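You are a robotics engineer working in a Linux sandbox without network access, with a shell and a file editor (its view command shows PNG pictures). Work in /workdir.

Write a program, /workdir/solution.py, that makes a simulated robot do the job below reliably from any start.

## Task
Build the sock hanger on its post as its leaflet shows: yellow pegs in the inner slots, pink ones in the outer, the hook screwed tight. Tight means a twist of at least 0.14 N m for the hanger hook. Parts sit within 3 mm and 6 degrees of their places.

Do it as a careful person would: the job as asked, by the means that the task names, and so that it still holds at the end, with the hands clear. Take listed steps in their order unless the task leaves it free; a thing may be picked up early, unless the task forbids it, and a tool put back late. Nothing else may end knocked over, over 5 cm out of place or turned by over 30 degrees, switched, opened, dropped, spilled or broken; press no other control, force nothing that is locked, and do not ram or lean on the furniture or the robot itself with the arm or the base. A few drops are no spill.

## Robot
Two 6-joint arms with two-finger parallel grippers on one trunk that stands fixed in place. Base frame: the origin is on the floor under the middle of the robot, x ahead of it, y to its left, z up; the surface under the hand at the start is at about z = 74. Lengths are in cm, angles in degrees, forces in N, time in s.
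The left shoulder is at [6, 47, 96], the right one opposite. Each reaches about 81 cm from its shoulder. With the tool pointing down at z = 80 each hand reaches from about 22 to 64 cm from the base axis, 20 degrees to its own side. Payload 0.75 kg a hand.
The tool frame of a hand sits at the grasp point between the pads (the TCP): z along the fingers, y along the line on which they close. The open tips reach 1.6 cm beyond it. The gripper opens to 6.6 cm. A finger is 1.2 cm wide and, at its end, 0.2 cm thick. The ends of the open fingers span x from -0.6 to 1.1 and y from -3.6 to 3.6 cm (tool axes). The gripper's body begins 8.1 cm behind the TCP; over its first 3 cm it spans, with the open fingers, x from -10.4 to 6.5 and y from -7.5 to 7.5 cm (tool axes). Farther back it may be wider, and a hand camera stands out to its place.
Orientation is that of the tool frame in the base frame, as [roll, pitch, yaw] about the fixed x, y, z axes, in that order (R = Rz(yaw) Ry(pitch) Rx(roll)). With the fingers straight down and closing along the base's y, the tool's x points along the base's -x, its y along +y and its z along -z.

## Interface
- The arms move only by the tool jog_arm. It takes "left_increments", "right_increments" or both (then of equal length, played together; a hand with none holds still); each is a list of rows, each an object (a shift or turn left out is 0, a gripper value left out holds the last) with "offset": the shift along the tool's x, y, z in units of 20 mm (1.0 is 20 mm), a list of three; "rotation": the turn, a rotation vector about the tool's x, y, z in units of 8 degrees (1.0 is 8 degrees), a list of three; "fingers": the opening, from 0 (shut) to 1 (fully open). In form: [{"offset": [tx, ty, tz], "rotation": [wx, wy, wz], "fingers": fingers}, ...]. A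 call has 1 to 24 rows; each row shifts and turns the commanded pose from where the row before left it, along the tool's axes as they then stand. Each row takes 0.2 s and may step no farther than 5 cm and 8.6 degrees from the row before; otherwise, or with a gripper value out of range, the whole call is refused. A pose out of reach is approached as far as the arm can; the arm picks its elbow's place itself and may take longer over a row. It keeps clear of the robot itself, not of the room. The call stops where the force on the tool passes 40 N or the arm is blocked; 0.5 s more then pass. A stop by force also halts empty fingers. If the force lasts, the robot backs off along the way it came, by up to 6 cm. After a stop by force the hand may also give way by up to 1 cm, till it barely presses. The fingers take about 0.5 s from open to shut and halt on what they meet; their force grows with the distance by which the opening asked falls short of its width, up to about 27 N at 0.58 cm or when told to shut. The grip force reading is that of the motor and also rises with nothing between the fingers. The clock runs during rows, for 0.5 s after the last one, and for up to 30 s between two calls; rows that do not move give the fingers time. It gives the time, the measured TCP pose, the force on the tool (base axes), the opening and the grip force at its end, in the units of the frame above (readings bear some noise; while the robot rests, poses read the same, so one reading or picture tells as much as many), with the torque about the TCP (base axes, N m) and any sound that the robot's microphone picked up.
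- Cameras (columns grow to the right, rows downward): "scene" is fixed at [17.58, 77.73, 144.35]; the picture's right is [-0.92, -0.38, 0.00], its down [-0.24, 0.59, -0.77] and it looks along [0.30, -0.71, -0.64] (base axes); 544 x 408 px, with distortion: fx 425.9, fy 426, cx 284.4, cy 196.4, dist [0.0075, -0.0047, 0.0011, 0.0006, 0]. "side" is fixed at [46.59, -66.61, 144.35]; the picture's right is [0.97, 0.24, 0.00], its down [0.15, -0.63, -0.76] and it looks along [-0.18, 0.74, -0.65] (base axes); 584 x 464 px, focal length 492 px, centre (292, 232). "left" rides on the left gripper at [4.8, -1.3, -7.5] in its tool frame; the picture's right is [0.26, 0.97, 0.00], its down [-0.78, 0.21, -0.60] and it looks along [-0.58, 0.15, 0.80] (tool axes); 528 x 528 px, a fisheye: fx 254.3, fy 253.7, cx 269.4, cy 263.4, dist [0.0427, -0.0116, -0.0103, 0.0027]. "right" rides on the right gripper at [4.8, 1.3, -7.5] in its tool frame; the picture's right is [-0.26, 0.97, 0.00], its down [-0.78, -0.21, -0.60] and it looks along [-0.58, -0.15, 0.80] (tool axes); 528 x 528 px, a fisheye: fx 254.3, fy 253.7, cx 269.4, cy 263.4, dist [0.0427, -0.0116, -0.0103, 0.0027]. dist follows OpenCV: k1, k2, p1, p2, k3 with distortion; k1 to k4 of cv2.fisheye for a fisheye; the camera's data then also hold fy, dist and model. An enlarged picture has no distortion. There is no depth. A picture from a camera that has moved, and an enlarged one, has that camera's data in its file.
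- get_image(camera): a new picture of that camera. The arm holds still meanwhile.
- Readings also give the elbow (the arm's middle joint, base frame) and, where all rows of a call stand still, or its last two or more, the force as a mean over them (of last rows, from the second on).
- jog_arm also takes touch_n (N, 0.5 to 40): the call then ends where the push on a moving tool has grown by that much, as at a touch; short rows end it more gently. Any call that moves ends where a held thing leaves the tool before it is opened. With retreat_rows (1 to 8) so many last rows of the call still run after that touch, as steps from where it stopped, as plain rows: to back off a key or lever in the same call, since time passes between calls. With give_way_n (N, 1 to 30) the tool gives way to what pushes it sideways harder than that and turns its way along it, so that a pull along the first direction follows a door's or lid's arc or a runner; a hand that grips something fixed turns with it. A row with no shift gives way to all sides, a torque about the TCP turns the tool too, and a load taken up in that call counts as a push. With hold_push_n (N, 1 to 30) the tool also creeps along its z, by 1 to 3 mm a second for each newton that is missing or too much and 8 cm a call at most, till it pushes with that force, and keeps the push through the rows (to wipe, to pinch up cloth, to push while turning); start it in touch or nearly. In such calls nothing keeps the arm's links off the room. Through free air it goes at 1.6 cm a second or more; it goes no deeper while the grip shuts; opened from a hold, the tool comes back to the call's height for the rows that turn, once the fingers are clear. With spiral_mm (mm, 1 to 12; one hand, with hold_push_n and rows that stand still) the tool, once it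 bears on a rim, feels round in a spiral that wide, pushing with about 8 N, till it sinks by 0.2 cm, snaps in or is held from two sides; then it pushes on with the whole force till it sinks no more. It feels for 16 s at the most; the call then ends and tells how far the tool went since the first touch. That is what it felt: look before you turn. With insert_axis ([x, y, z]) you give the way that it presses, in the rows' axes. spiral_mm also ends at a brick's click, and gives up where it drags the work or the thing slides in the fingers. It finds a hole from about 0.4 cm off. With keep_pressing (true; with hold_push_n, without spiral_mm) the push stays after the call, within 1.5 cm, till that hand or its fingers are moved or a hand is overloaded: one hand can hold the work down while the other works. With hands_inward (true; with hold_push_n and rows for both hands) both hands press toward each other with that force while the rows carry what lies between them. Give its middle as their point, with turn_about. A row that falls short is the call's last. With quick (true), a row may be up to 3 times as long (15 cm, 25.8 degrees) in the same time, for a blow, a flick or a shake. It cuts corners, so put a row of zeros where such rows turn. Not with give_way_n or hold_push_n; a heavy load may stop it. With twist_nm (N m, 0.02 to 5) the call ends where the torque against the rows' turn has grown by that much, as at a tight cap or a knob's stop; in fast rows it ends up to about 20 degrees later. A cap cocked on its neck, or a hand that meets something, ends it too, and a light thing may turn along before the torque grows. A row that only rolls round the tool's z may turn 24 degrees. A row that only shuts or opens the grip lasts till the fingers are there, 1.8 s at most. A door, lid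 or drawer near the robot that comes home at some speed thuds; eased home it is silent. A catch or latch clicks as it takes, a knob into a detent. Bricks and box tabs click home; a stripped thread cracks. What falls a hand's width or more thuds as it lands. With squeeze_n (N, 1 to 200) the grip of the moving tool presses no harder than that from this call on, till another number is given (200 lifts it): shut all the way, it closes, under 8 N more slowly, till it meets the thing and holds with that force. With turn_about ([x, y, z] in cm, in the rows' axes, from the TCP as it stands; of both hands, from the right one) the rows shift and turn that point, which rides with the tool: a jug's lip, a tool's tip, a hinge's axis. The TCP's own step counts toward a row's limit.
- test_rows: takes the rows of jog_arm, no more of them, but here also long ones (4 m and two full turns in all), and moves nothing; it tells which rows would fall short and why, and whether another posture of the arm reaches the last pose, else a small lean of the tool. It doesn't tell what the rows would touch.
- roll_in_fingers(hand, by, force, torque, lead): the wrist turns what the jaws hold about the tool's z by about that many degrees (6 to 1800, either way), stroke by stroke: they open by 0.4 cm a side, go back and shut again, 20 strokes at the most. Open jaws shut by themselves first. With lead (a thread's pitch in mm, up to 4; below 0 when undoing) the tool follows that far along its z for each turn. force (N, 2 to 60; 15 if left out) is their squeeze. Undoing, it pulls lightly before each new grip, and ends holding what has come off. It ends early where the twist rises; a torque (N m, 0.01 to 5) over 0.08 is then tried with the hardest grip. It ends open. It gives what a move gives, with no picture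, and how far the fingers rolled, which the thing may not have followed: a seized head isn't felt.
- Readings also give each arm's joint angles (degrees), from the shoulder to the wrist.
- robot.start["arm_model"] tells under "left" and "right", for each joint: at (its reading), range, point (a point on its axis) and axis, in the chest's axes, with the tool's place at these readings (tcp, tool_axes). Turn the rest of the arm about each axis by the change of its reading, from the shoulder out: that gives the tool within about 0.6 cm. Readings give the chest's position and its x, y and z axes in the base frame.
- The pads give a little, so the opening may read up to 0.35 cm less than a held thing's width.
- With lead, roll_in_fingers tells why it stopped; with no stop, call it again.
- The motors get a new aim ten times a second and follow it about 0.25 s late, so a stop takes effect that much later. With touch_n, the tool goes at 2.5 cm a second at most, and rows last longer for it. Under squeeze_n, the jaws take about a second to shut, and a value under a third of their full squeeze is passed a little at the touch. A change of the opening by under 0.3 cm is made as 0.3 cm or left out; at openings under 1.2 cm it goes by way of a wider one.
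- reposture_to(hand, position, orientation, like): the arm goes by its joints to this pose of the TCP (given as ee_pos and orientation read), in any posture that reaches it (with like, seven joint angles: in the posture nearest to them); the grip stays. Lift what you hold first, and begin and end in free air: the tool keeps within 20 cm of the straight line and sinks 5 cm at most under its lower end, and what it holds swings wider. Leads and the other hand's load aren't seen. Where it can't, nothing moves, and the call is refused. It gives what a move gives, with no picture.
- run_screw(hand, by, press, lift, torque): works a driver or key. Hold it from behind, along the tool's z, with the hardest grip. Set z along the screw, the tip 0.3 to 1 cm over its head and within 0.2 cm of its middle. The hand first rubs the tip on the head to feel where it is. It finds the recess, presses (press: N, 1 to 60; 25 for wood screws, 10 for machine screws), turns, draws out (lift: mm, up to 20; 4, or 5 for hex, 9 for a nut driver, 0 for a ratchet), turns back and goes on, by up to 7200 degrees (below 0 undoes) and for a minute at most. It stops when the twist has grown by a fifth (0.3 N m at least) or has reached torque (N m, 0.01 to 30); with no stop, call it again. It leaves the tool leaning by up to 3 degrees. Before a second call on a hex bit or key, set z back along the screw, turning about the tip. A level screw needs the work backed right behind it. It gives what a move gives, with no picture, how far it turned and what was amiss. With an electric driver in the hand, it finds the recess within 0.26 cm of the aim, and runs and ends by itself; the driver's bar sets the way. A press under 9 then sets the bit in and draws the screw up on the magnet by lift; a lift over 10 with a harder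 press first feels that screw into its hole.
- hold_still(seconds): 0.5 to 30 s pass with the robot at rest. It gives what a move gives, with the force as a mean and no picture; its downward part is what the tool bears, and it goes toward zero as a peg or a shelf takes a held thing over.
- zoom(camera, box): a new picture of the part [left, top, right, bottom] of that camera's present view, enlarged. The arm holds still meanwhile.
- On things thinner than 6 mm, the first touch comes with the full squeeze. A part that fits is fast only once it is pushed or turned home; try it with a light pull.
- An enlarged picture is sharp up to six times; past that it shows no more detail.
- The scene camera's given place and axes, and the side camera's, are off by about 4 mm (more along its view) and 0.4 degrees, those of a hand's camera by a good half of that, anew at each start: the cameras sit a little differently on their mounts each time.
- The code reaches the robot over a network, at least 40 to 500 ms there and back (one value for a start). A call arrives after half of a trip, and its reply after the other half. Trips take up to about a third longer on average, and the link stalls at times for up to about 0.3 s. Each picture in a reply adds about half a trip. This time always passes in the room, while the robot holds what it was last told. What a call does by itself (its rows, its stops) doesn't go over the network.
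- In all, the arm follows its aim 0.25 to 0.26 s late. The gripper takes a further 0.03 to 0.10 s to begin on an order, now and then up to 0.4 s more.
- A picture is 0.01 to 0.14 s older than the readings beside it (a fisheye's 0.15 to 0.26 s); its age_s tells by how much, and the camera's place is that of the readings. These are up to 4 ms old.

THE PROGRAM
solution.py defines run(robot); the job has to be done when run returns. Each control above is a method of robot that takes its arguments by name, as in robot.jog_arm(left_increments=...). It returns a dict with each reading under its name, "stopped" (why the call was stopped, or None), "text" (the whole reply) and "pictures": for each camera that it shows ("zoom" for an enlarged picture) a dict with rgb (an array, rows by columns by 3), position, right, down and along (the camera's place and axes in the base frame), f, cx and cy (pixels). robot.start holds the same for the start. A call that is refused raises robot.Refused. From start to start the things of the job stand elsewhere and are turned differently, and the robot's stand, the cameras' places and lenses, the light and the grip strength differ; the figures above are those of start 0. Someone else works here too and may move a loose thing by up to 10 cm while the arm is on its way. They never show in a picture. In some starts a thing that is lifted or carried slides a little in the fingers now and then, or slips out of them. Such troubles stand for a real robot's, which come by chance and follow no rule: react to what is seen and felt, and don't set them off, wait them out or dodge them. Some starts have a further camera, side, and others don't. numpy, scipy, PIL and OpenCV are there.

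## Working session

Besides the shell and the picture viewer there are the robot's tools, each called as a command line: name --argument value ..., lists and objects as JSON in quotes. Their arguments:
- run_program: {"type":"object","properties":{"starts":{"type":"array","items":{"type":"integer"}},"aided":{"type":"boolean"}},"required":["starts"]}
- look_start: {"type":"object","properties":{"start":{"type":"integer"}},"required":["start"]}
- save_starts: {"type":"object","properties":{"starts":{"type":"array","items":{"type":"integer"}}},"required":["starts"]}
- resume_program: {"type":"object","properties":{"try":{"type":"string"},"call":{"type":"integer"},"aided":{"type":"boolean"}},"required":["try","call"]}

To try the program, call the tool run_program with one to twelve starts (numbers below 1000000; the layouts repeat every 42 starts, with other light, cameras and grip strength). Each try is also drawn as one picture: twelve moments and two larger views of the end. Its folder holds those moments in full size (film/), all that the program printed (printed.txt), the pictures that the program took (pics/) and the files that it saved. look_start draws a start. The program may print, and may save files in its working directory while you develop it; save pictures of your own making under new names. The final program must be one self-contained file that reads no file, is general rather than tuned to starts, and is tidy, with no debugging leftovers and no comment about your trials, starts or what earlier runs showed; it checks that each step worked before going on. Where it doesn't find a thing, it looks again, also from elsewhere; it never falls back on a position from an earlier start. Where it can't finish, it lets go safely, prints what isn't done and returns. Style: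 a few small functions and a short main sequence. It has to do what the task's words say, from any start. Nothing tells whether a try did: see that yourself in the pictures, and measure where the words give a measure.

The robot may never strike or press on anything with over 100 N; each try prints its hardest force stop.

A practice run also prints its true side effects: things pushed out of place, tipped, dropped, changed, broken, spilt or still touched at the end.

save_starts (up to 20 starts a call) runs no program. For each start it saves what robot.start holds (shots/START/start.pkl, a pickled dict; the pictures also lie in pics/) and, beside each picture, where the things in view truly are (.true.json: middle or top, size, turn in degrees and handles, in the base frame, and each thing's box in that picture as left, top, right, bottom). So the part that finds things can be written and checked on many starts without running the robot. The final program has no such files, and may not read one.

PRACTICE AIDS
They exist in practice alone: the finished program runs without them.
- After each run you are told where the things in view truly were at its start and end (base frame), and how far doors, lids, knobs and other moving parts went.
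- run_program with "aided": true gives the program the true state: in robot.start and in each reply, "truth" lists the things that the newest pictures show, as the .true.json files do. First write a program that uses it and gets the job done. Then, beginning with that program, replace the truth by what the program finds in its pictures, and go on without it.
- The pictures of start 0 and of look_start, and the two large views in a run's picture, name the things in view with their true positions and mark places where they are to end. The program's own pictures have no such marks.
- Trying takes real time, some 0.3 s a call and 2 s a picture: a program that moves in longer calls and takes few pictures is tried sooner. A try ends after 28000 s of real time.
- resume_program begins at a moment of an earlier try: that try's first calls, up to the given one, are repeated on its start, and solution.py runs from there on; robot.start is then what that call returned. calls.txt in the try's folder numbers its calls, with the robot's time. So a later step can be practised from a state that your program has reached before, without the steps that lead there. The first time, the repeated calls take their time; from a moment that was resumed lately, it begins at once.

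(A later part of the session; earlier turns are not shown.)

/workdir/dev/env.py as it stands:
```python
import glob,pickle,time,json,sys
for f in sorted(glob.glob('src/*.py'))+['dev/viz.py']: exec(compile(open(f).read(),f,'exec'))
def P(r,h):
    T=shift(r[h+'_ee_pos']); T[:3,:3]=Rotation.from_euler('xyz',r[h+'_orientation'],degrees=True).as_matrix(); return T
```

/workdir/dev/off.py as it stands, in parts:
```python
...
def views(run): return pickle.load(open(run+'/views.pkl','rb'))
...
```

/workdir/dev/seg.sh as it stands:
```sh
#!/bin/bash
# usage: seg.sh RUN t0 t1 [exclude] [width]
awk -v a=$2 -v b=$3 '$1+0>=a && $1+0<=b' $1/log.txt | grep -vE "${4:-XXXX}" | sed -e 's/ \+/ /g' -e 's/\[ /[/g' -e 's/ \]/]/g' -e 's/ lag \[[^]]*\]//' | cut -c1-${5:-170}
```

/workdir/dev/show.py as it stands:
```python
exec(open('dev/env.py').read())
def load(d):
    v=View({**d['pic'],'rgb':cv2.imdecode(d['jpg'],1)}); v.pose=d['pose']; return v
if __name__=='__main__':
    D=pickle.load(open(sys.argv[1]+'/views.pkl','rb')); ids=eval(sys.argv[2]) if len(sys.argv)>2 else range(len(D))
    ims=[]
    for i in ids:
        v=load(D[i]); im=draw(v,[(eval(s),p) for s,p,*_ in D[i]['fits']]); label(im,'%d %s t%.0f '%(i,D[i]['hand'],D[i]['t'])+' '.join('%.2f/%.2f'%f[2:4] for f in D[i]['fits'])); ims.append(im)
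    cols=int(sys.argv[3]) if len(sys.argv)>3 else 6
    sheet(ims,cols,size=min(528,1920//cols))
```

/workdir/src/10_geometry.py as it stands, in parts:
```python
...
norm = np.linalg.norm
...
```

```bash
cd /workdir && bash dev/seg.sh runs/038_start22 1345 1425 'LOOK' 200
```

```text
1345.1 r 5 q [69. 53. 64. -117. 25. -55.] p [38.77 17.71 90.8] err [-0.03 0.06 -0.35] F [2.8, 7.5, -2.2] [0.0, 0.08, 0.09] w 2.11 
1345.1 locate PEGS['pink'] n 15 m 0.69 s 0.63 mid [40.61 19.45 87.66] moved [0.1 -0.1 0.05] [0.4 -0.2 -0.1] 
1345.1 locate ARM n 15 m 0.78 s 0.20 mid [44.71 16.59 83.57] moved [-0.21 -0.14 -0.2] [-0.6 -1.1 2.3] 
1345.1 YAW True 2.3 true 3.0 hub 1.0
1345.1 FIT past [-0.21] h -0.85 rot [-13.8 -0.9 -1.2] F [2.8, 7.5, -2.2] goal [40.96 20.02 84.96] [-0.3 1.2 2.3]
1348.1 r 5 q [69. 52. 66. -118. 24. -55.] p [38.46 17.39 90.83] err [0.12 0.07 -0.33] F [3.0, 6.0, -1.6] [0.09, -0.07, -0.07] w 2.11 
1348.1 locate PEGS['pink'] n 15 m 0.68 s 0.71 mid [40.29 19.1 87.7] moved [0.11 -0.1 0.06] [0. -0. -0.1] 
1348.1 locate ARM n 15 m 0.78 s 0.20 mid [44.52 16.35 83.59] moved [-0.18 -0.24 0.02] [-0.1 -1.5 3.9] 
1348.1 YAW True 3.9 true 5.0 hub 2.0
1348.1 FIT past [-0.13] h -0.87 rot [-12.3 0.3 -1.3] F [3.0, 6.0, -1.6] goal [40.67 19.66 84.99] [-1. 1.1 3.9]
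1351.2 r 6 q [69. 50. 70. -126. 24. -48.] p [38.07 16.72 90.94] err [0.15 0.07 -0.18] F [4.8, 9.7, -3.2] [0.08, 0.02, 0.14] w 2.11 
1351.2 locate PEGS['pink'] n 15 m 0.64 s 0.77 mid [39.9 18.52 87.85] moved [0.13 -0.07 0.09] [1.7 -1.1 0.4] 
1351.2 locate ARM n 15 m 0.74 s 0.21 mid [44.31 15.97 83.7] moved [-0.22 -0.38 0.11] [0.5 -2.3 5.7] 
1351.2 YAW True 5.7 true 8.0 hub 2.0
1351.2 FIT past [-0.21] h -0.74 rot [-13.8 0.3 -1.1] F [4.8, 9.7, -3.2] goal [40.33 19.14 85.08] [-1.9 1.2 5.7]
1356.4 r 16 q [67. 52. 57. -56. 19. -119.] p [39.11 17.88 91.1] err [0.07 0.13 0.23] F [-0.9, -4.2, 1.4] [0.17, -0.08, 0.13] w 2.11 
1356.4 locate PEGS['pink'] n 15 m 0.69 s 0.63 mid [40.44 19.16 87.35] moved [0.15 -0.04 -0.13] [-0.5 0.2 -0.] 
1356.4 locate ARM n 15 m 0.77 s 0.20 mid [44.39 15.99 83.91] moved [0.08 0.02 0.21] [-0.1 -1.5 5.] 
1356.4 YAW True 5.0 true 7.0 hub 2.0
1356.4 FIT past [-0.02] h -1.49 rot [-0.7 0.2 0.7] F [-0.9, -4.2, 1.4] goal [40.47 19.22 85.3] [-1. 1.2 5.]
1356.4 STEP enter True cpu 2.5
1359.2 r 4 q [67. 53. 56. -56. 19. -118.] p [39.26 17.95 90.28] err [0.02 0.07 0.06] F [-1.5, -4.3, 1.5] [0.16, 0.0, 0.15] w 2.11 
1359.2 locate PEGS['pink'] n 27 m 0.60 s 0.75 mid [41.35 19.83 88.64] moved [0.89 0.51 2.16] [33.7 -24.3 1.8] 
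1359.2 locate ARM n 15 m 0.53 s 0.31 mid [44.41 15.97 84.05] moved [0.03 -0.01 0.15] [-0.5 -1.4 4.6] REJECTED
1359.2 YAW False 5.0 true 6.0 hub 2.0
1359.2 FIT past [-3.55] h 0.35 rot [-41.7 -3.3 1.1] F [-1.5, -4.3, 1.5] goal [40.47 19.22 85.3] [-1. 1.2 5.]
1359.2 STEP push False cpu 0.8
1363.5 r 10 q [67. 64. 18. -14. 68. -163.] p [36.88 14.91 90.86] err [-0.53 -0.09 -0.77] F [3.1, 10.9, 5.8] [0.13, -0.06, 0.15] w 2.12 
1364.9 r 3 q [68. 66. 14. -14. 72. -164.] p [36.54 14.57 90.58] err [-0.87 -0.43 -1.05] F [1.1, 5.8, 10.5] [0.29, -0.2, 0.29] w 2.13 
1364.9 locate PEGS['pink'] n 27 m 0.83 s 0.60 mid [38.09 15.78 86.17] moved [0.19 0.38 -1.56] [-1.9 -1.2 3.6] 
1364.9 locate ARM n 15 m 0.16 s 0.91 mid [43.94 15.69 83.4] moved [-0.45 -0.29 -0.51] [1.3 0. 0.2] REJECTED
1364.9 YAW False 5.0 true 10.0 hub 2.0
1364.9 FIT past [3.55] h -2.58 rot [-9.5 3.1 5.2] F [1.1, 5.8, 10.5] goal [40.47 19.22 85.3] [-1. 1.2 5.]
1368.7 r 7 q [67. 65. 15. -13. 74. -160.] p [36.4 13.96 91.3] err [-1.05 -0.8 -1.85] F [-0.2, 1.8, -0.8] [0.23, -0.03, 0.33] w 2.15 
1370.0 r 3 q [67. 66. 15. -14. 73. -159.] p [36.57 13.97 89.48] err [-0.88 -0.8 -3.66] F [0.8, 6.8, 2.3] [0.05, 0.03, 0.36] w 2.13 
1370.0 locate PEGS['pink'] n 15 m 0.81 s 0.50 mid [38.06 15.37 85.93] moved [0.13 0.22 0.9] [1. -0.4 0.5] 
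1370.0 locate ARM n 15 m 0.16 s 0.81 mid [44.09 16.38 83.56] moved [-0.3 0.39 -0.34] [0.9 -0.6 0.3] REJECTED
1370.0 YAW False 5.0 true 6.0 hub 1.0
1370.0 FIT past [4.26] h -3.71 rot [-7.7 1.5 0.9] F [0.8, 6.8, 2.3] goal [40.47 19.22 85.3] [-1. 1.2 5.]
1373.5 r 7 q [67. 65. 16. -14. 72. -159.] p [36.46 14.23 90.27] err [-0.98 -0.53 -2.85] F [0.5, 7.2, 4.8] [0.14, 0.01, 0.34] w 2.15 
1374.9 r 3 q [68. 64. 18. -14. 71. -158.] p [36.35 14.21 90.19] err [-1.09 -0.56 -2.94] F [0.6, 9.6, 6.9] [0.13, 0.07, 0.33] w 2.16 
1374.9 locate PEGS['pink'] n 15 m 0.80 s 0.64 mid [37.91 15.43 85.76] moved [0.16 -0.06 -0.03] [0.3 -0.6 1.7] 
1374.9 locate ARM n 15 m 0.16 s 0.82 mid [44. 16.12 83.74] moved [-0.39 0.13 -0.17] [0.6 -0.9 -1.2] REJECTED
1374.9 YAW False 5.0 true 7.0 hub 1.0
1374.9 FIT past [3.95] h -3.02 rot [-9.3 1.3 2.7] F [0.6, 9.6, 6.9] goal [40.47 19.22 85.3] [-1. 1.2 5.]
1378.3 r 7 q [68. 65. 15. -14. 75. -156.] p [36.26 13.67 90.49] err [-1.03 -0.82 -2.63] F [-0.5, 2.2, 2.1] [0.31, 0.03, 0.26] w 2.2 
1379.8 r 3 q [68. 65. 16. -14. 74. -156.] p [36.33 13.86 90.18] err [-0.95 -0.63 -2.93] F [-0.3, 5.0, 4.0] [0.29, 0.05, 0.32] w 2.2 
1379.8 locate PEGS['pink'] n 27 m 0.80 s 0.65 mid [37.71 14.8 85.64] moved [-0.05 -0.33 -0.07] [-5.3 3.8 3.2] 
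1379.8 locate ARM n 15 m 0.17 s 0.95 mid [43.74 15.57 83.23] moved [-0.65 -0.41 -0.68] [1.3 1.2 -2.4] REJECTED
1379.8 YAW False 5.0 true 7.0 hub 1.0
1379.8 FIT past [5.03] h -3.13 rot [-2. 1.1 3.8] F [-0.3, 5.0, 4.0] goal [40.47 19.22 85.3] [-1. 1.2 5.]
1384.5 r 11 q [68. 68. 14. -19. 68. -149.] p [37.54 15.37 88.83] err [-0.45 -1. -3.2] F [-3.8, -0.5, 8.2] [-0.07, 0.01, 0.13] w 2.18 
1386.2 r 5 q [68. 68. 15. -20. 67. -148.] p [37.5 15.34 88.91] err [-0.33 -1.09 -3.21] F [-2.6, 2.7, 4.3] [0.14, -0.06, 0.11] w 2.18 
1386.2 locate PEGS['pink'] n 15 m 0.66 s 0.65 mid [39.26 16.52 84.54] moved [0.1 -0.13 -0.01] [0.2 0.5 -2.] 
1386.2 locate ARM n 15 m 0.21 s 0.89 mid [43.88 15.75 83.7] moved [-0.5 -0.24 -0.21] [0.3 -0.4 3.6] REJECTED
1386.2 YAW False 5.0 true 0.0 hub 1.0
1386.2 FIT past [2.36] h -4.29 rot [-7.9 1. -3.] F [-2.6, 2.7, 4.3] goal [40.47 19.22 85.3] [-1. 1.2 5.]
1392.6 r 22 q [67. 65. 16. -13. 79. -155.] p [36.27 12.18 90.24] err [-0.64 -0.73 -0.48] F [0.4, 4.8, 5.7] [0.35, -0.14, 0.25] w 2.22 
1392.6 locate PEGS['pink'] n 27 m 0.79 s 0.77 mid [37.7 13.13 85.7] moved [0.38 0.24 0.16] [1.5 -1.7 7.1] 
1392.6 locate ARM n 15 m 0.15 s 0.81 mid [44.04 16.14 84.18] moved [-0.34 0.15 0.28] [0.6 0.3 -0.3] REJECTED
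1392.6 YAW False 5.0 true 10.0 hub 2.0
1392.6 FIT past [6.44] h -3.01 rot [0.2 0.9 6.3] F [0.4, 4.8, 5.7] goal [40.47 19.22 85.3] [-1. 1.2 5.]
1392.6 STEP enter True cpu 4.2
1397.5 r 17 q [65. 69. 12. -14. 83. -152.] p [37.96 9.88 87.09] err [0. 0. 0.] F [-0.8, -1.9, 1.1] [0.08, -0.05, 0.02] w 0.0 stopped in row 7 (right hand): the held thing left the tool; the commanded 
1397.5 TEXT ["right joints allow a turn about the tool's z of: [320.0, -20.0]", 'stopped in row 7 (right hand): the held thing left the tool; the commanded pose is now the measured one']
1397.5 STEP push TROUBLE the right hand was stopped: stopped in row 7 (right hand): the held thing left the tool; the commanded pose is now the measured one
1397.5 STEP insert TROUBLE the right hand was stopped: stopped in row 7 (right hand): the held thing left the tool; the commanded pose is now the measured one
1405.5 r 26 q [18. -19. 100. 1. 95. -0.] p [31.45 -38.41 111.01] err [-0.12 -0.71 0.42] F [2.3, 1.4, 2.0] [-0.02, -0.12, -0.01] w 0.0 
1406.7 l 1 q [-19. -19. 100. -0. 95. 1.] p [31.44 38.01 111.43] err [-0.13 0.31 0.84] F [0.0, 0.0, -0.6] [-0.01, -0.06, 0.05] w 1.0 
1409.9 l 12 q [-46. 36. 51. 1. 92. 2.] p [42.54 9.01 98.18] err [0.11 -0.03 0.37] F [-3.2, 3.9, -1.3] [0.13, 0.06, 0.02] w 1.0 
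1409.9 IDENT 306 PEGS['pink'] m 0.64 s 1.00 [39.93 16.48 79.56] tilt 1 NONE true (array([1.03, 0.68, -3.64]), 0) cpu 0.5
1409.9 IDENT 307 PEGS['pink'] m 0.72 s 0.36 [40.65 -5.43 79.43] tilt 1 OK true (array([0.95, -2.73, -3.77]), 0) cpu 0.8
1409.9 STEP survey None cpu 2.0
1409.9 STEP recover None cpu 2.0
1409.9 STEP choose PEGS['pink'] [40.6 -5.4 79.] | r tip[0. -0.4 0.3] z[0. -0.8 -0.6] x[0. 0.6 -0.8] w2.2 | cost 4.0 seat [40.8 19.5 83.1] entry [0. 1. 0.] cpu 2.4
1418.5 l 12 q [-19. -19. 101. -0. 94. 1.] p [31.33 38.1 110.79] err [-0.24 0.4 0.2] F [3.2, -1.6, 2.2] [-0.07, -0.04, -0.02] w 1.0 
1419.6 r 1 q [18. -19. 100. 1. 95. -0.] p [31.33 -38.43 110.91] err [-0.24 -0.73 0.32] F [2.0, -0.1, 1.8] [-0.03, 0.08, 0.0] w 3.8 
1424.4 r 20 q [29. 56. 53. 49. 92. -116.] p [44.02 -8.79 85.87] err [0.01 -0.2 -0.02] F [-5.8, -2.0, 1.3] [-0.03, 0.07, 0.05] w 3.8 
1424.4 locate PEGS['pink'] n 27 m 0.36 s 0.73 mid [41.56 -3.48 78.69] moved [0.95 1.96 -0.33] [-7.8 -9.8 -9.] REJECTED
1424.4 STEP pick_up TROUBLE the pink peg isn't where it was
```

```bash
cd /workdir && cat > dev/hubpath.py <<'E'
import pickle,sys,glob,numpy as np
for r in sys.argv[1:]:
  for f in sorted(glob.glob(r+'/views.pkl')):
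    D=pickle.load(open(f,'rb')); last=None; out=[]
    for i,d in enumerate(D):
        h=[t for t in d['truth'] or [] if 'hub' in t['name']]
        if h:
            c=np.array(h[0]['centre'])
            if last is None or np.linalg.norm(c-last)>0.25: out.append('t%.0f#%d %s'%(d['t'],i,c.round(1).tolist())); last=c
    print(f.split('/')[1],' '.join(out))
E
python dev/hubpath.py 'runs/038*'; python dev/show.py runs/038_start22 "(285,286,287,288,289,290)" 3
```

```text
038_start105 t9#0 [50.2, -4.0, 83.4]
038_start13 t8#0 [45.2, -9.0, 83.4] t1268#286 [45.0, -9.2, 83.4] t1331#310 [45.1, -8.9, 83.4] t1339#314 [45.3, -8.7, 83.6] t1348#316 [45.0, -9.0, 83.4] t1546#348 [45.2, -8.8, 83.5] t1548#350 [42.1, -11.8, 83.5] t1556#352 [41.4, -12.9, 83.4]
038_start14 t8#0 [50.2, 11.0, 83.4] t1206#260 [50.0, 10.8, 83.5] t1400#325 [48.8, 8.7, 83.5] t1404#327 [48.5, 8.0, 83.5] t1419#333 [48.2, 8.0, 83.7] t1429#335 [47.3, 4.2, 83.7] t1446#337 [48.0, 4.1, 83.4]
038_start15 t9#0 [40.2, -4.0, 83.4] t436#79 [40.4, -3.8, 83.5] t451#85 [40.3, -4.1, 83.5] t460#90 [40.4, -3.8, 83.5] t473#95 [40.3, -4.1, 83.4] t507#105 [40.8, -4.5, 84.3] t594#118 [40.8, -4.2, 84.2] t630#132 [41.0, -3.9, 84.2] t635#134 [40.8, -3.9, 84.4] t645#138 [40.7, -4.2, 84.4] t652#140 [41.0, -3.9, 84.3] t662#142 [40.3, -4.5, 83.5] t691#151 [40.3, -4.2, 83.5] t836#181 [40.1, -4.5, 83.4] t2006#394 [40.3, -4.2, 83.4] t2010#396 [39.9, -4.7, 83.4] t2015#399 [39.5, -5.0, 83.4] t2017#400 [39.2, -5.2, 83.4] t2021#402 [39.9, -4.2, 83.4]
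038_start16 t9#0 [45.2, 1.0, 83.4]
038_start18 t9#0 [45.2, 6.0, 83.4]
038_start22 t8#0 [50.2, 11.0, 83.4] t976#175 [50.0, 10.8, 83.4] t988#181 [50.2, 11.0, 83.4] t1271#258 [50.0, 10.7, 83.5] t1345#283 [50.0, 11.0, 83.4] t1365#293 [49.0, 9.0, 83.5] t1370#295 [48.5, 8.1, 83.6] t1386#301 [48.3, 8.3, 83.9] t1393#303 [48.2, 6.9, 83.6] t1410#305 [48.6, 6.9, 83.4]
038_start35 t9#0 [45.2, 6.0, 83.4] t396#69 [45.4, 6.2, 83.5] t679#127 [45.2, 6.0, 83.4]
038_start38 t8#0 [45.2, -4.0, 83.4]
038_start42 t8#0 [40.2, 6.0, 83.4]
```

```bash
cd /workdir && grep -n "LOOK" runs/038_start22/log.txt | awk '$2+0>=1356 && $2+0<=1365 || ($1~/:13[56]/)' | head -20
```

```text
1263:1351.2 LOOK 287 right call 765
1265:1351.2 LOOK 288 right call 766
1270:1356.4 LOOK 289 right call 768
1272:1356.4 LOOK 290 right call 769
1278:1359.2 LOOK 291 right call 771
1280:1359.2 LOOK 292 right call 772
1287:1364.9 LOOK 293 right call 775
1289:1364.9 LOOK 294 right call 776
```

```bash
cd /workdir && python dev/show.py runs/038_start22 "(289,290,291,292,293,294)" 3
```

```text
(no output)
```

View /workdir/a.png

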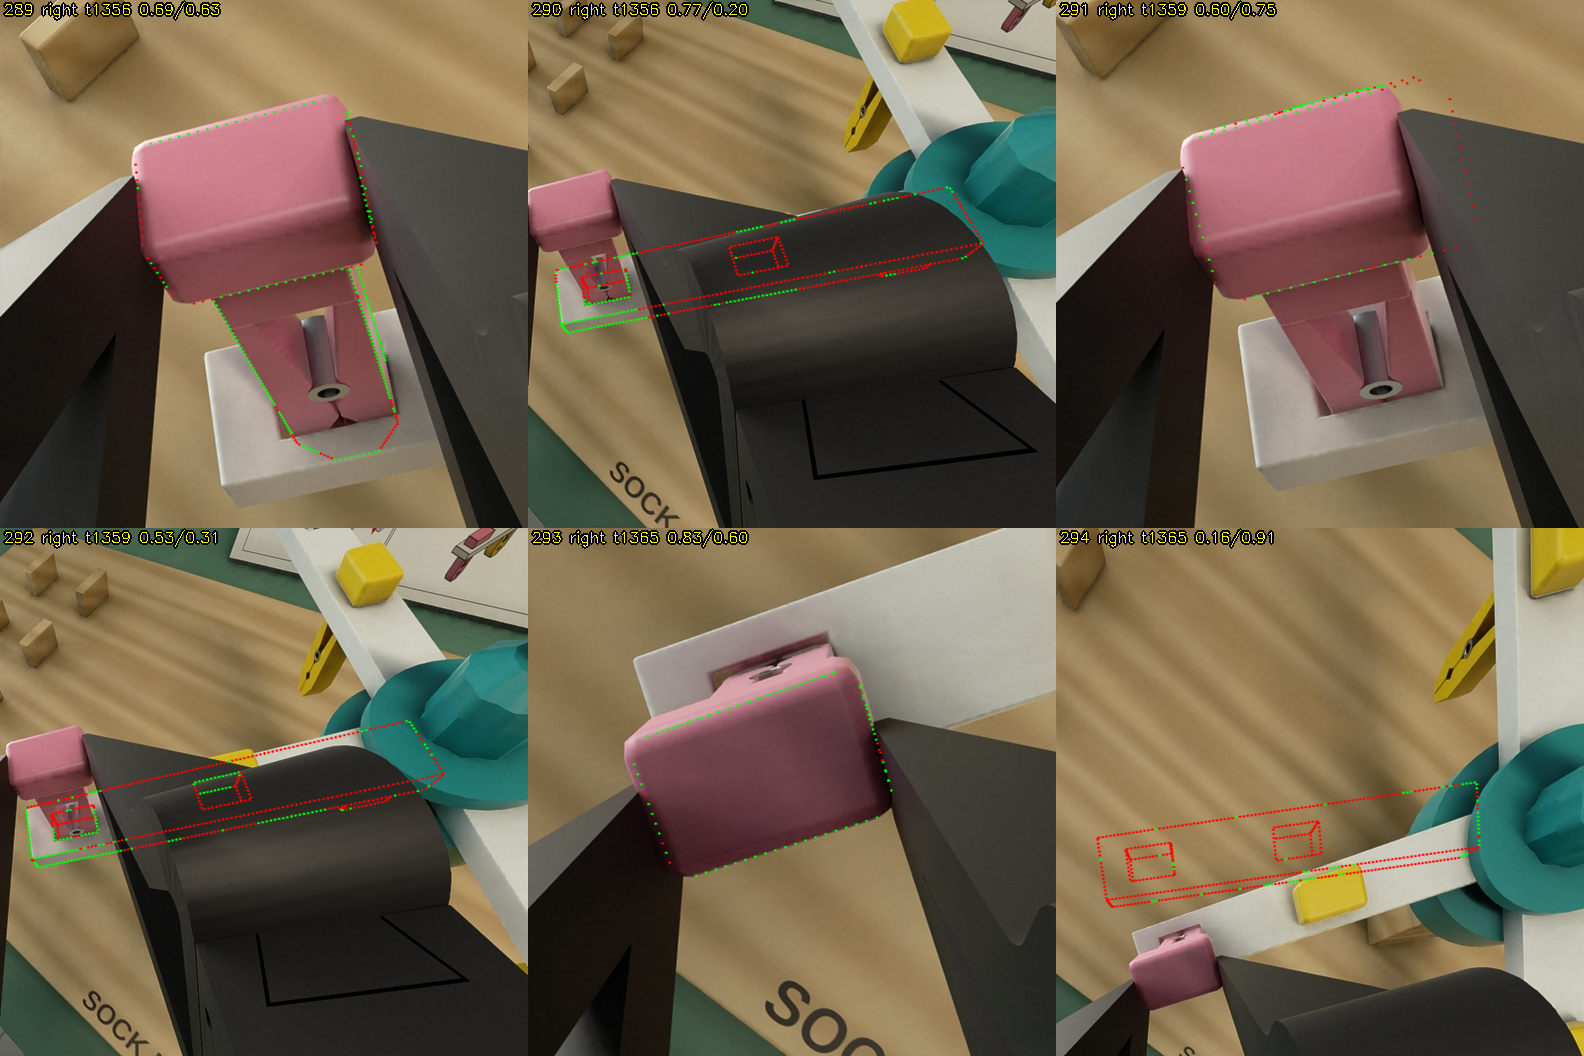

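```bash
cd /workdir && bash dev/seg.sh runs/038_start14 1295 1335 'XXX' 200
```

```text
1296.2 r 6 q [66. 67. 18. -12. 76. -159.] p [36.29 12.14 86.34] err [-0.37 -1.17 -3.84] F [-2.7, -4.4, 0.5] [0.16, -0.02, 0.04] w 2.06 
1296.2 LOOK 296 right call 797
1296.2 locate ARM n 15 m 0.81 s 0.68 mid [43.94 16.17 83.95] moved [-0.02 -0.05 0.01] [0.3 -1.4 4.7] 
1296.2 YAW True 4.7 true 5.0 hub 1.0
1298.7 r 6 q [67. 67. 19. -15. 76. -152.] p [35.99 11.9 85.85] err [-0.34 -1.2 -4.04] F [0.9, 2.6, 0.1] [-0.09, 0.11, -0.01] w 2.06 
1298.7 LOOK 297 right call 799
1298.7 locate ARM n 15 m 0.82 s 0.70 mid [43.93 16.16 83.96] moved [-0.01 -0. 0.] [0.1 -1.6 4.5] 
1298.7 YAW True 4.5 true 5.0 hub 1.0
1301.5 r 7 q [68. 67. 21. -17. 77. -146.] p [35.42 11.3 84.11] err [-0.55 -1.53 -5.47] F [3.9, 7.4, -1.4] [-0.12, 0.08, -0.03] w 2.06 
1301.5 LOOK 298 right call 801
1301.5 locate ARM n 15 m 0.82 s 0.62 mid [43.95 16.23 83.92] moved [0.02 0.07 -0.04] [0.5 -1.5 4.6] 
1301.5 YAW True 4.6 true 5.0 hub 1.0
1304.1 r 7 q [69. 69. 16. -19. 81. -142.] p [35.26 11.36 85.71] err [-0.32 -1.14 -3.56] F [-0.5, -1.2, 1.4] [0.09, 0.01, 0.04] w 2.06 
1304.1 LOOK 299 right call 803
1304.1 locate ARM n 15 m 0.82 s 0.69 mid [43.92 16.23 83.89] moved [-0.02 -0. -0.02] [0.6 -1.4 4.8] 
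1304.1 YAW True 4.8 true 5.0 hub 1.0
1304.1 LOOK 300 right call 804
1304.1 locate ARM n 15 m 0.82 s 0.69 mid [43.93 16.23 83.89] moved [0. -0. -0.] [0.6 -1.3 4.8] 
1304.1 YAW True 4.8 true 5.0 hub 1.0
1307.5 r 7 q [70. 69. 18. -21. 81. -135.] p [34.87 10.8 84.63] err [-0.31 -1.34 -4.33] F [0.3, -1.5, -0.4] [0.02, 0.02, -0.01] w 2.06 
1307.5 LOOK 301 right call 806
1307.5 locate ARM n 15 m 0.81 s 0.62 mid [43.97 16.32 83.96] moved [0.05 0.1 0.06] [1. -1.2 5.] 
1307.5 YAW True 5.0 true 5.0 hub 1.0
1310.1 r 7 q [71. 70. 15. -22. 85. -131.] p [34.31 10.59 85.23] err [-0.4 -1.12 -3.41] F [-1.0, -1.3, 0.5] [0.1, -0.01, 0.04] w 2.06 
1310.1 LOOK 302 right call 808
1310.1 locate ARM n 15 m 0.81 s 0.64 mid [43.97 16.27 83.84] moved [-0. -0.05 -0.11] [0.8 -1.3 4.9] 
1310.1 YAW True 4.9 true 5.0 hub 1.0
1312.7 r 7 q [71. 69. 21. -24. 83. -124.] p [33.83 9.58 83.04] err [-0.39 -1.66 -5.28] F [2.6, 9.6, -1.8] [-0.09, 0.09, 0.01] w 2.06 
1312.7 LOOK 303 right call 810
1312.7 locate ARM n 15 m 0.75 s 0.44 mid [44.03 16.61 83.75] moved [0.06 0.34 -0.1] [0.9 -2.5 3.6] 
1312.7 YAW True 3.6 true 5.0 hub 1.0
1315.0 r 6 q [72. 69. 18. -25. 86. -121.] p [33.5 9.64 84.68] err [-0.32 -1.26 -3.41] F [-1.1, 2.5, 0.6] [-0.07, 0.09, -0.02] w 2.06 
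1315.0 STEP straighten None cpu 3.3
1315.8 r 1 q [72. 69. 20. -26. 85. -120.] p [33.54 9.54 83.99] err [0.04 -0.09 -0.68] F [1.4, 3.0, -0.9] [-0.06, 0.07, -0.07] w 2.06 
1316.9 r 1 q [72. 69. 20. -26. 85. -120.] p [33.58 9.54 83.89] err [0.08 -0.09 -0.78] F [1.9, 7.0, -0.7] [-0.12, 0.11, -0.03] w 3.78 
1319.0 r 7 q [74. 65. 21. -27. 89. -120.] p [31.24 9.66 87.75] err [-0.11 -0.05 -0.62] F [2.4, 7.2, -1.9] [-0.1, 0.1, -0.06] w 3.78 
1319.0 LOOK 304 right call 815
1319.0 locate ARM n 15 m 0.81 s 0.58 mid [44.03 16.34 83.76] moved [-0. -0.27 0.01] [0.5 -1.8 4.2] 
1319.0 YAW True 4.2 true 5.0 hub 1.0
1319.0 LOOK 305 right call 816
1328.5 r 32 q [64. 41. 63. -1. 37. 91.] p [34.93 12.36 92.41] err [-0.28 -0. -0.85] F [3.4, 6.4, -1.2] [-0.16, -0.01, 0.01] w 3.78 
1328.5 LOOK 306 right call 819
1328.5 locate ARM n 15 m 0.80 s 0.57 mid [44.17 16.44 83.84] moved [0.14 0.1 0.08] [1.5 -0.8 5.4] 
1328.5 YAW True 5.4 true 5.0 hub 1.0
1328.5 LOOK 307 right call 820
1334.5 r 19 q [55. 50. 43. 23. 53. -67.] p [40.39 11.97 93.69] err [-0.06 0.17 -0.32] F [-2.6, -4.9, 0.2] [0.04, -0.09, -0.03] w 3.78 
1334.5 LOOK 308 right call 822
1334.5 locate ARM n 15 m 0.78 s 0.58 mid [43.74 16.46 83.89] moved [-0.43 0.02 0.05] [-0.1 -1. 4.3] 
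1334.5 YAW True 4.3 true 5.0 hub 1.0
1334.5 LOOK 309 right call 823
1334.5 STEP inspect None cpu 3.6
1334.5 STEP insert TROUBLE the pink peg didn't stay in its place
```

```bash
cd /workdir && bash dev/seg.sh runs/038_start14 1335 1435 'LOOK|YAW| l [0-9]' 190 | grep -v IDENT | head -70
```

```text
1341.4 r 17 q [19. -19. 101. 1. 94. -1.] p [31.57 -37.81 110.51] err [0.01 -0.11 -0.08] F [3.4, 1.3, 1.6] [0.04, -0.05, 0.05] w 3.78 
1345.1 STEP survey None cpu 1.7
1345.1 STEP recover None cpu 1.7
1345.1 STEP choose PEGS['pink'] [57.9 -14.8 79.1] | r tip[0. -0.1 0.6] z[0. 0.9 -0.5] x[0. 0.5 0.9] w2.2 | cost 4.1 seat [40.2 20. 83.1] entry [-0. -1. -0.] cpu 2.0
1352.8 r 1 q [19. -19. 101. 1. 94. -1.] p [31.46 -37.86 110.47] err [-0.1 -0.16 -0.12] F [2.0, 0.5, 1.4] [0.11, -0.01, 0.0] w 3.78 
1359.3 r 26 q [48. 36. 100. -97. 41. -51.] p [52. -14.55 84.8] err [0.07 0.22 -0.25] F [-1.3, -0.9, 1.0] [-0.04, -0.04, -0.13] w 3.78 
1359.3 locate PEGS['pink'] n 15 m 0.77 s 1.00 mid [57.54 -15.31 78.98] moved [-0.35 -0.48 -0.11] [-0.1 0. 0.1] 
1361.5 r 6 q [46. 41. 95. -99. 39. -52.] p [54.85 -14.8 83.12] err [0.25 0.47 -0.07] F [-2.4, -2.5, 0.3] [-0.03, -0.06, -0.14] w 3.78 
1362.8 r 3 q [46. 41. 95. -99. 39. -52.] p [54.77 -14.97 82.99] err [0.17 0.3 -0.2] F [1.9, 1.8, -2.3] [0.03, 0.07, 0.16] w 3.78 
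1364.1 r 3 q [46. 41. 96. -98. 39. -52.] p [54.59 -15.27 82.89] err [-0.01 0. -0.3] F [2.0, 2.0, -3.6] [-0.01, -0.02, 0.05] w 3.78 
1365.3 r 3 q [46. 41. 96. -98. 39. -53.] p [54.61 -15.27 83.12] err [0.01 0. -0.07] F [2.2, 1.2, -2.6] [0.02, -0.05, 0.0] w 3.78 
1365.3 locate PEGS['pink'] n 15 m 0.69 s 1.00 mid [57.52 -15.28 78.97] moved [-0.02 0.02 -0.] [-0.2 0.2 -0.1] 
1367.2 r 4 q [45. 43. 92. -98. 38. -54.] p [56.06 -14.92 82.72] err [0.17 0.33 0.28] F [-3.5, -2.9, 1.4] [-0.05, -0.11, -0.08] w 3.78 
1368.4 r 3 q [44. 43. 93. -98. 38. -53.] p [55.97 -15.09 82.52] err [0.08 0.16 0.08] F [0.7, 1.6, 0.9] [0.0, -0.01, -0.1] w 3.78 
1369.5 r 1 q [44. 43. 93. -98. 38. -53.] p [55.95 -15.12 82.49] err [0.06 0.13 0.05] F [1.8, 2.4, 1.0] [0.0, -0.05, -0.08] w 2.06 
1372.2 r 10 q [44. 33. 93. -86. 38. -69.] p [55.87 -15.11 89.98] err [-0.02 0.14 0.04] F [0.9, 1.4, -2.2] [0.01, 0.04, 0.1] w 2.06 
1372.2 locate PEGS['pink'] n 15 m 0.77 s 0.79 mid [57.51 -15.32 86.44] moved [0.02 -0.21 -0.07] [0.1 -0.3 -0.] 
1372.2 STEP pick_up None cpu 0.6
1372.2 STEP choose PEGS['pink'] [57.5 -15.1 86.4] | r tip[0. -0.1 0.7] z[0. 0.9 -0.5] x[-0. 0.5 0.9] w2.2 | cost 4.0 seat [40.2 20. 83.1] entry [-0. -1. -0.] cpu 1.2
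1377.4 r 15 q [69. 24. 85. -106. 37. -52.] p [38.69 7.26 109.56] err [-0.47 0.05 -0.41] F [0.4, 1.0, -2.9] [0.03, 0.03, -0.15] w 2.06 
1380.3 r 11 q [71. 45. 69. -103. 25. -68.] p [36.73 16.52 94.55] err [-0.14 -0.22 0.13] F [-2.1, -4.6, 2.4] [0.0, -0.07, -0.12] w 2.06 
1380.3 locate PEGS['pink'] n 15 m 0.73 s 0.79 mid [38.51 18.13 91.45] moved [0.06 -0.12 -0.04] [0. -0.1 -0.2] 
1380.3 locate ARM n 15 m 0.81 s 0.24 mid [43.94 16.07 83.96] moved [0.21 -0.39 0.07] [-0.2 -1.3 3.5] 
1383.1 r 6 q [69. 49. 67. -113. 22. -61.] p [37.77 17.38 92.71] err [-0.29 0.1 0.09] F [-1.2, -3.6, 0.8] [0.05, -0.01, -0.11] w 2.06 
1384.4 r 3 q [69. 49. 67. -113. 21. -61.] p [37.95 17.42 92.73] err [-0.1 0.15 0.11] F [-1.2, -4.0, 2.0] [0.04, -0.12, -0.12] w 2.06 
1384.4 locate PEGS['pink'] n 15 m 0.74 s 0.79 mid [39.71 19.17 89.59] moved [0.07 -0.09 -0.11] [0.1 0.1 -0.3] 
1384.4 locate ARM n 15 m 0.81 s 0.28 mid [43.95 16.08 83.98] moved [0.01 0.01 0.03] [-0.1 -1.2 3.8] 
1384.4 FIT past [-0.53] h 0.69 rot [13.5 -0.2 -0.1] F [-1.2, -4.0, 2.0] goal [40.12 19.41 85.4] [0.8 -0.9 3.8]
1387.0 r 5 q [69. 50. 68. -118. 21. -56.] p [37.88 17.41 91.56] err [-0.19 0.22 0.29] F [0.6, 0.7, 1.2] [0.01, 0.11, 0.09] w 2.06 
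1388.7 r 5 q [69. 49. 70. -120. 22. -54.] p [37.72 16.86 90.99] err [0.01 0.09 -0.27] F [3.9, 9.4, -3.9] [0.1, 0.04, 0.16] w 2.06 
1388.7 locate PEGS['pink'] n 15 m 0.68 s 0.74 mid [39.46 18.63 87.79] moved [0.04 -0.12 -0.05] [0.2 -0.2 -0.1] 
1388.7 locate ARM n 15 m 0.73 s 0.21 mid [43.73 15.75 84.06] moved [-0.22 -0.33 0.08] [-0.2 -1.9 4.6] 
1388.7 FIT past [-0.4] h -1.09 rot [13.1 0.1 -0.3] F [3.9, 9.4, -3.9] goal [39.84 19.02 85.42] [1.2 -1.5 4.6]
1392.7 r 12 q [68. 51. 57. -54. 20. -121.] p [38.59 17.87 91.41] err [0.1 0.22 0.34] F [-1.5, -4.8, 1.8] [0.06, -0.06, 0.06] w 2.06 
1392.7 locate PEGS['pink'] n 15 m 0.70 s 0.64 mid [39.87 19.07 87.7] moved [0.03 -0.16 -0.09] [-0.8 0.3 -0.] 
1392.7 locate ARM n 15 m 0.80 s 0.21 mid [43.79 15.88 84.03] moved [0.06 0.13 -0.03] [-0.9 -1.4 4.8] 
1392.7 FIT past [-0.09] h -1.17 rot [0.9 -0.2 0.6] F [-1.5, -4.8, 1.8] goal [39.9 19.16 85.38] [0.4 -1.6 4.8]
1392.7 STEP enter True cpu 1.6
1395.3 r 5 q [68. 52. 56. -54. 20. -120.] p [38.71 17.99 90.43] err [0.06 0.14 0.21] F [-2.1, -3.6, 0.6] [-0.02, 0.02, -0.06] w 2.06 
1395.3 locate PEGS['pink'] n 27 m 0.65 s 0.76 mid [40.79 19.84 88.6] moved [0.85 0.5 1.87] [30.2 -23.7 1.9] 
1395.3 locate ARM n 15 m 0.60 s 0.32 mid [43.81 15.88 84.09] moved [0.02 0. 0.07] [-0.5 -1.2 4.4] 
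1395.3 FIT past [-3.46] h 0.07 rot [38.8 1.1 1.5] F [-2.1, -3.6, 0.6] goal [39.95 19.18 85.48] [0.5 -1.2 4.4]
1395.3 STEP push False cpu 0.8
1398.8 r 8 q [67. 64. 21. -14. 65. -163.] p [36.66 15.47 89.97] err [-0.63 -0.38 -2.16] F [6.0, 13.8, 3.1] [0.05, -0.13, 0.18] w 2.1 
1400.1 r 3 q [67. 64. 19. -13. 68. -163.] p [36.4 15.01 89.84] err [-0.89 -0.84 -2.28] F [0.4, 3.2, 5.6] [0.28, -0.19, 0.35] w 2.1 
1400.1 locate PEGS['pink'] n 15 m 0.77 s 0.62 mid [37.83 16.19 85.44] moved [0.09 0.3 -1.42] [-0.3 -1.1 2.] 
1400.1 locate ARM n 15 m 0.16 s 0.86 mid [43.64 15.29 83.82] moved [-0.18 -0.59 -0.27] [-0. -0.6 1.2] REJECTED
1400.1 FIT past [2.94] h -3.54 rot [9.2 -2.2 3.9] F [0.4, 3.2, 5.6] goal [39.95 19.18 85.48] [0.5 -1.2 4.4]
1403.0 r 6 q [67. 63. 19. -12. 71. -162.] p [36.29 14.27 90.66] err [-0.91 -1.05 -2.81] F [3.3, 7.6, 0.6] [0.08, 0.01, 0.24] w 2.1 
1404.2 r 3 q [67. 64. 19. -13. 71. -161.] p [36.25 14.35 90.39] err [-0.95 -0.97 -3.08] F [1.0, 5.5, 2.4] [0.04, 0.03, 0.35] w 2.1 
1404.2 locate PEGS['pink'] n 15 m 0.81 s 0.66 mid [37.65 15.45 85.86] moved [0.04 -0.16 -0.09] [0.2 -0.3 0.8] 
1404.2 locate ARM n 15 m 0.15 s 0.81 mid [43.46 16.39 84.38] moved [-0.36 0.5 0.28] [0.4 0.3 -0.9] REJECTED
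1404.2 FIT past [3.68] h -3.13 rot [8. -1.5 2.3] F [1.0, 5.5, 2.4] goal [39.95 19.18 85.48] [0.5 -1.2 4.4]
1407.3 r 6 q [67. 65. 16. -13. 73. -161.] p [36.2 14.24 90.47] err [-0.9 -0.91 -3.04] F [1.2, 1.9, 0.8] [0.24, -0.04, 0.41] w 2.1 
1408.5 r 3 q [67. 68. 12. -13. 74. -160.] p [36.25 14.43 90.05] err [-0.85 -0.73 -3.46] F [-0.6, 3.2, 3.5] [0.13, 0.02, 0.49] w 2.1 
1408.5 locate PEGS['pink'] n 15 m 0.80 s 0.66 mid [37.65 15.54 85.48] moved [-0.01 -0.16 -0.04] [0.1 -0.2 0.9] 
1408.5 locate ARM n 15 m 0.15 s 0.78 mid [43.5 16.12 83.82] moved [-0.31 0.23 -0.27] [0.3 -0.2 -0.] REJECTED
1408.5 FIT past [3.6] h -3.47 rot [8.1 -1.5 2.1] F [-0.6, 3.2, 3.5] goal [39.95 19.18 85.48] [0.5 -1.2 4.4]
1411.5 r 6 q [68. 66. 15. -14. 73. -159.] p [35.98 14.36 89.76] err [-1.05 -0.68 -3.73] F [2.5, 9.2, 5.7] [0.11, 0.02, 0.41] w 2.13 
1412.7 r 3 q [68. 65. 17. -14. 72. -158.] p [36.03 14.22 89.88] err [-1. -0.82 -3.61] F [-1.0, 3.3, -0.7] [0.27, 0.02, 0.41] w 2.13 
1412.7 locate PEGS['pink'] n 15 m 0.74 s 0.68 mid [37.52 15.38 85.32] moved [0.05 -0.08 -0.02] [0.3 -0.4 2.] 
1412.7 locate ARM n 15 m 0.15 s 0.81 mid [43.39 16.33 84.08] moved [-0.43 0.44 -0.01] [-0.4 0.3 0.1] REJECTED
1412.7 FIT past [3.85] h -3.66 rot [8.2 -1.6 2.4] F [-1.0, 3.3, -0.7] goal [39.95 19.18 85.48] [0.5 -1.2 4.4]
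1416.2 r 9 q [68. 66. 16. -15. 72. -156.] p [36.04 14.42 89.41] err [-0.99 -0.63 -2.66] F [-1.6, 2.4, 8.3] [0.13, -0.06, 0.44] w 2.13 
1419.2 r 12 q [68. 66. 16. -15. 72. -156.] p [35.87 14.41 89.1] err [-1. -0.68 -3.08] F [1.2, 8.2, 5.5] [0.11, 0.07, 0.39] w 2.17 
1419.2 locate PEGS['pink'] n 15 m 0.76 s 0.69 mid [37.41 15.58 84.53] moved [0.03 -0.13 -0.02] [0.2 -0.5 1.9] 
1419.2 locate ARM n 15 m 0.19 s 0.89 mid [43.22 15.66 84.] moved [-0.6 -0.23 -0.09] [0.4 -0.1 -1.1] REJECTED
1419.2 FIT past [3.69] h -4.41 rot [8.9 -1.5 3.] F [1.2, 8.2, 5.5] goal [39.95 19.18 85.48] [0.5 -1.2 4.4]
1428.6 r 34 q [67. 63. 19. -11. 84. -156.] p [34.63 10.29 89.1] err [-0.96 -0.71 -1.38] F [2.0, 12.1, 6.0] [0.16, -0.05, 0.31] w 2.17 
1428.6 locate PEGS['pink'] n 27 m 0.78 s 0.47 mid [35.72 10.46 83.86] moved [0.17 -0.4 -0.39] [-5.8 -3.3 4.9] 
```

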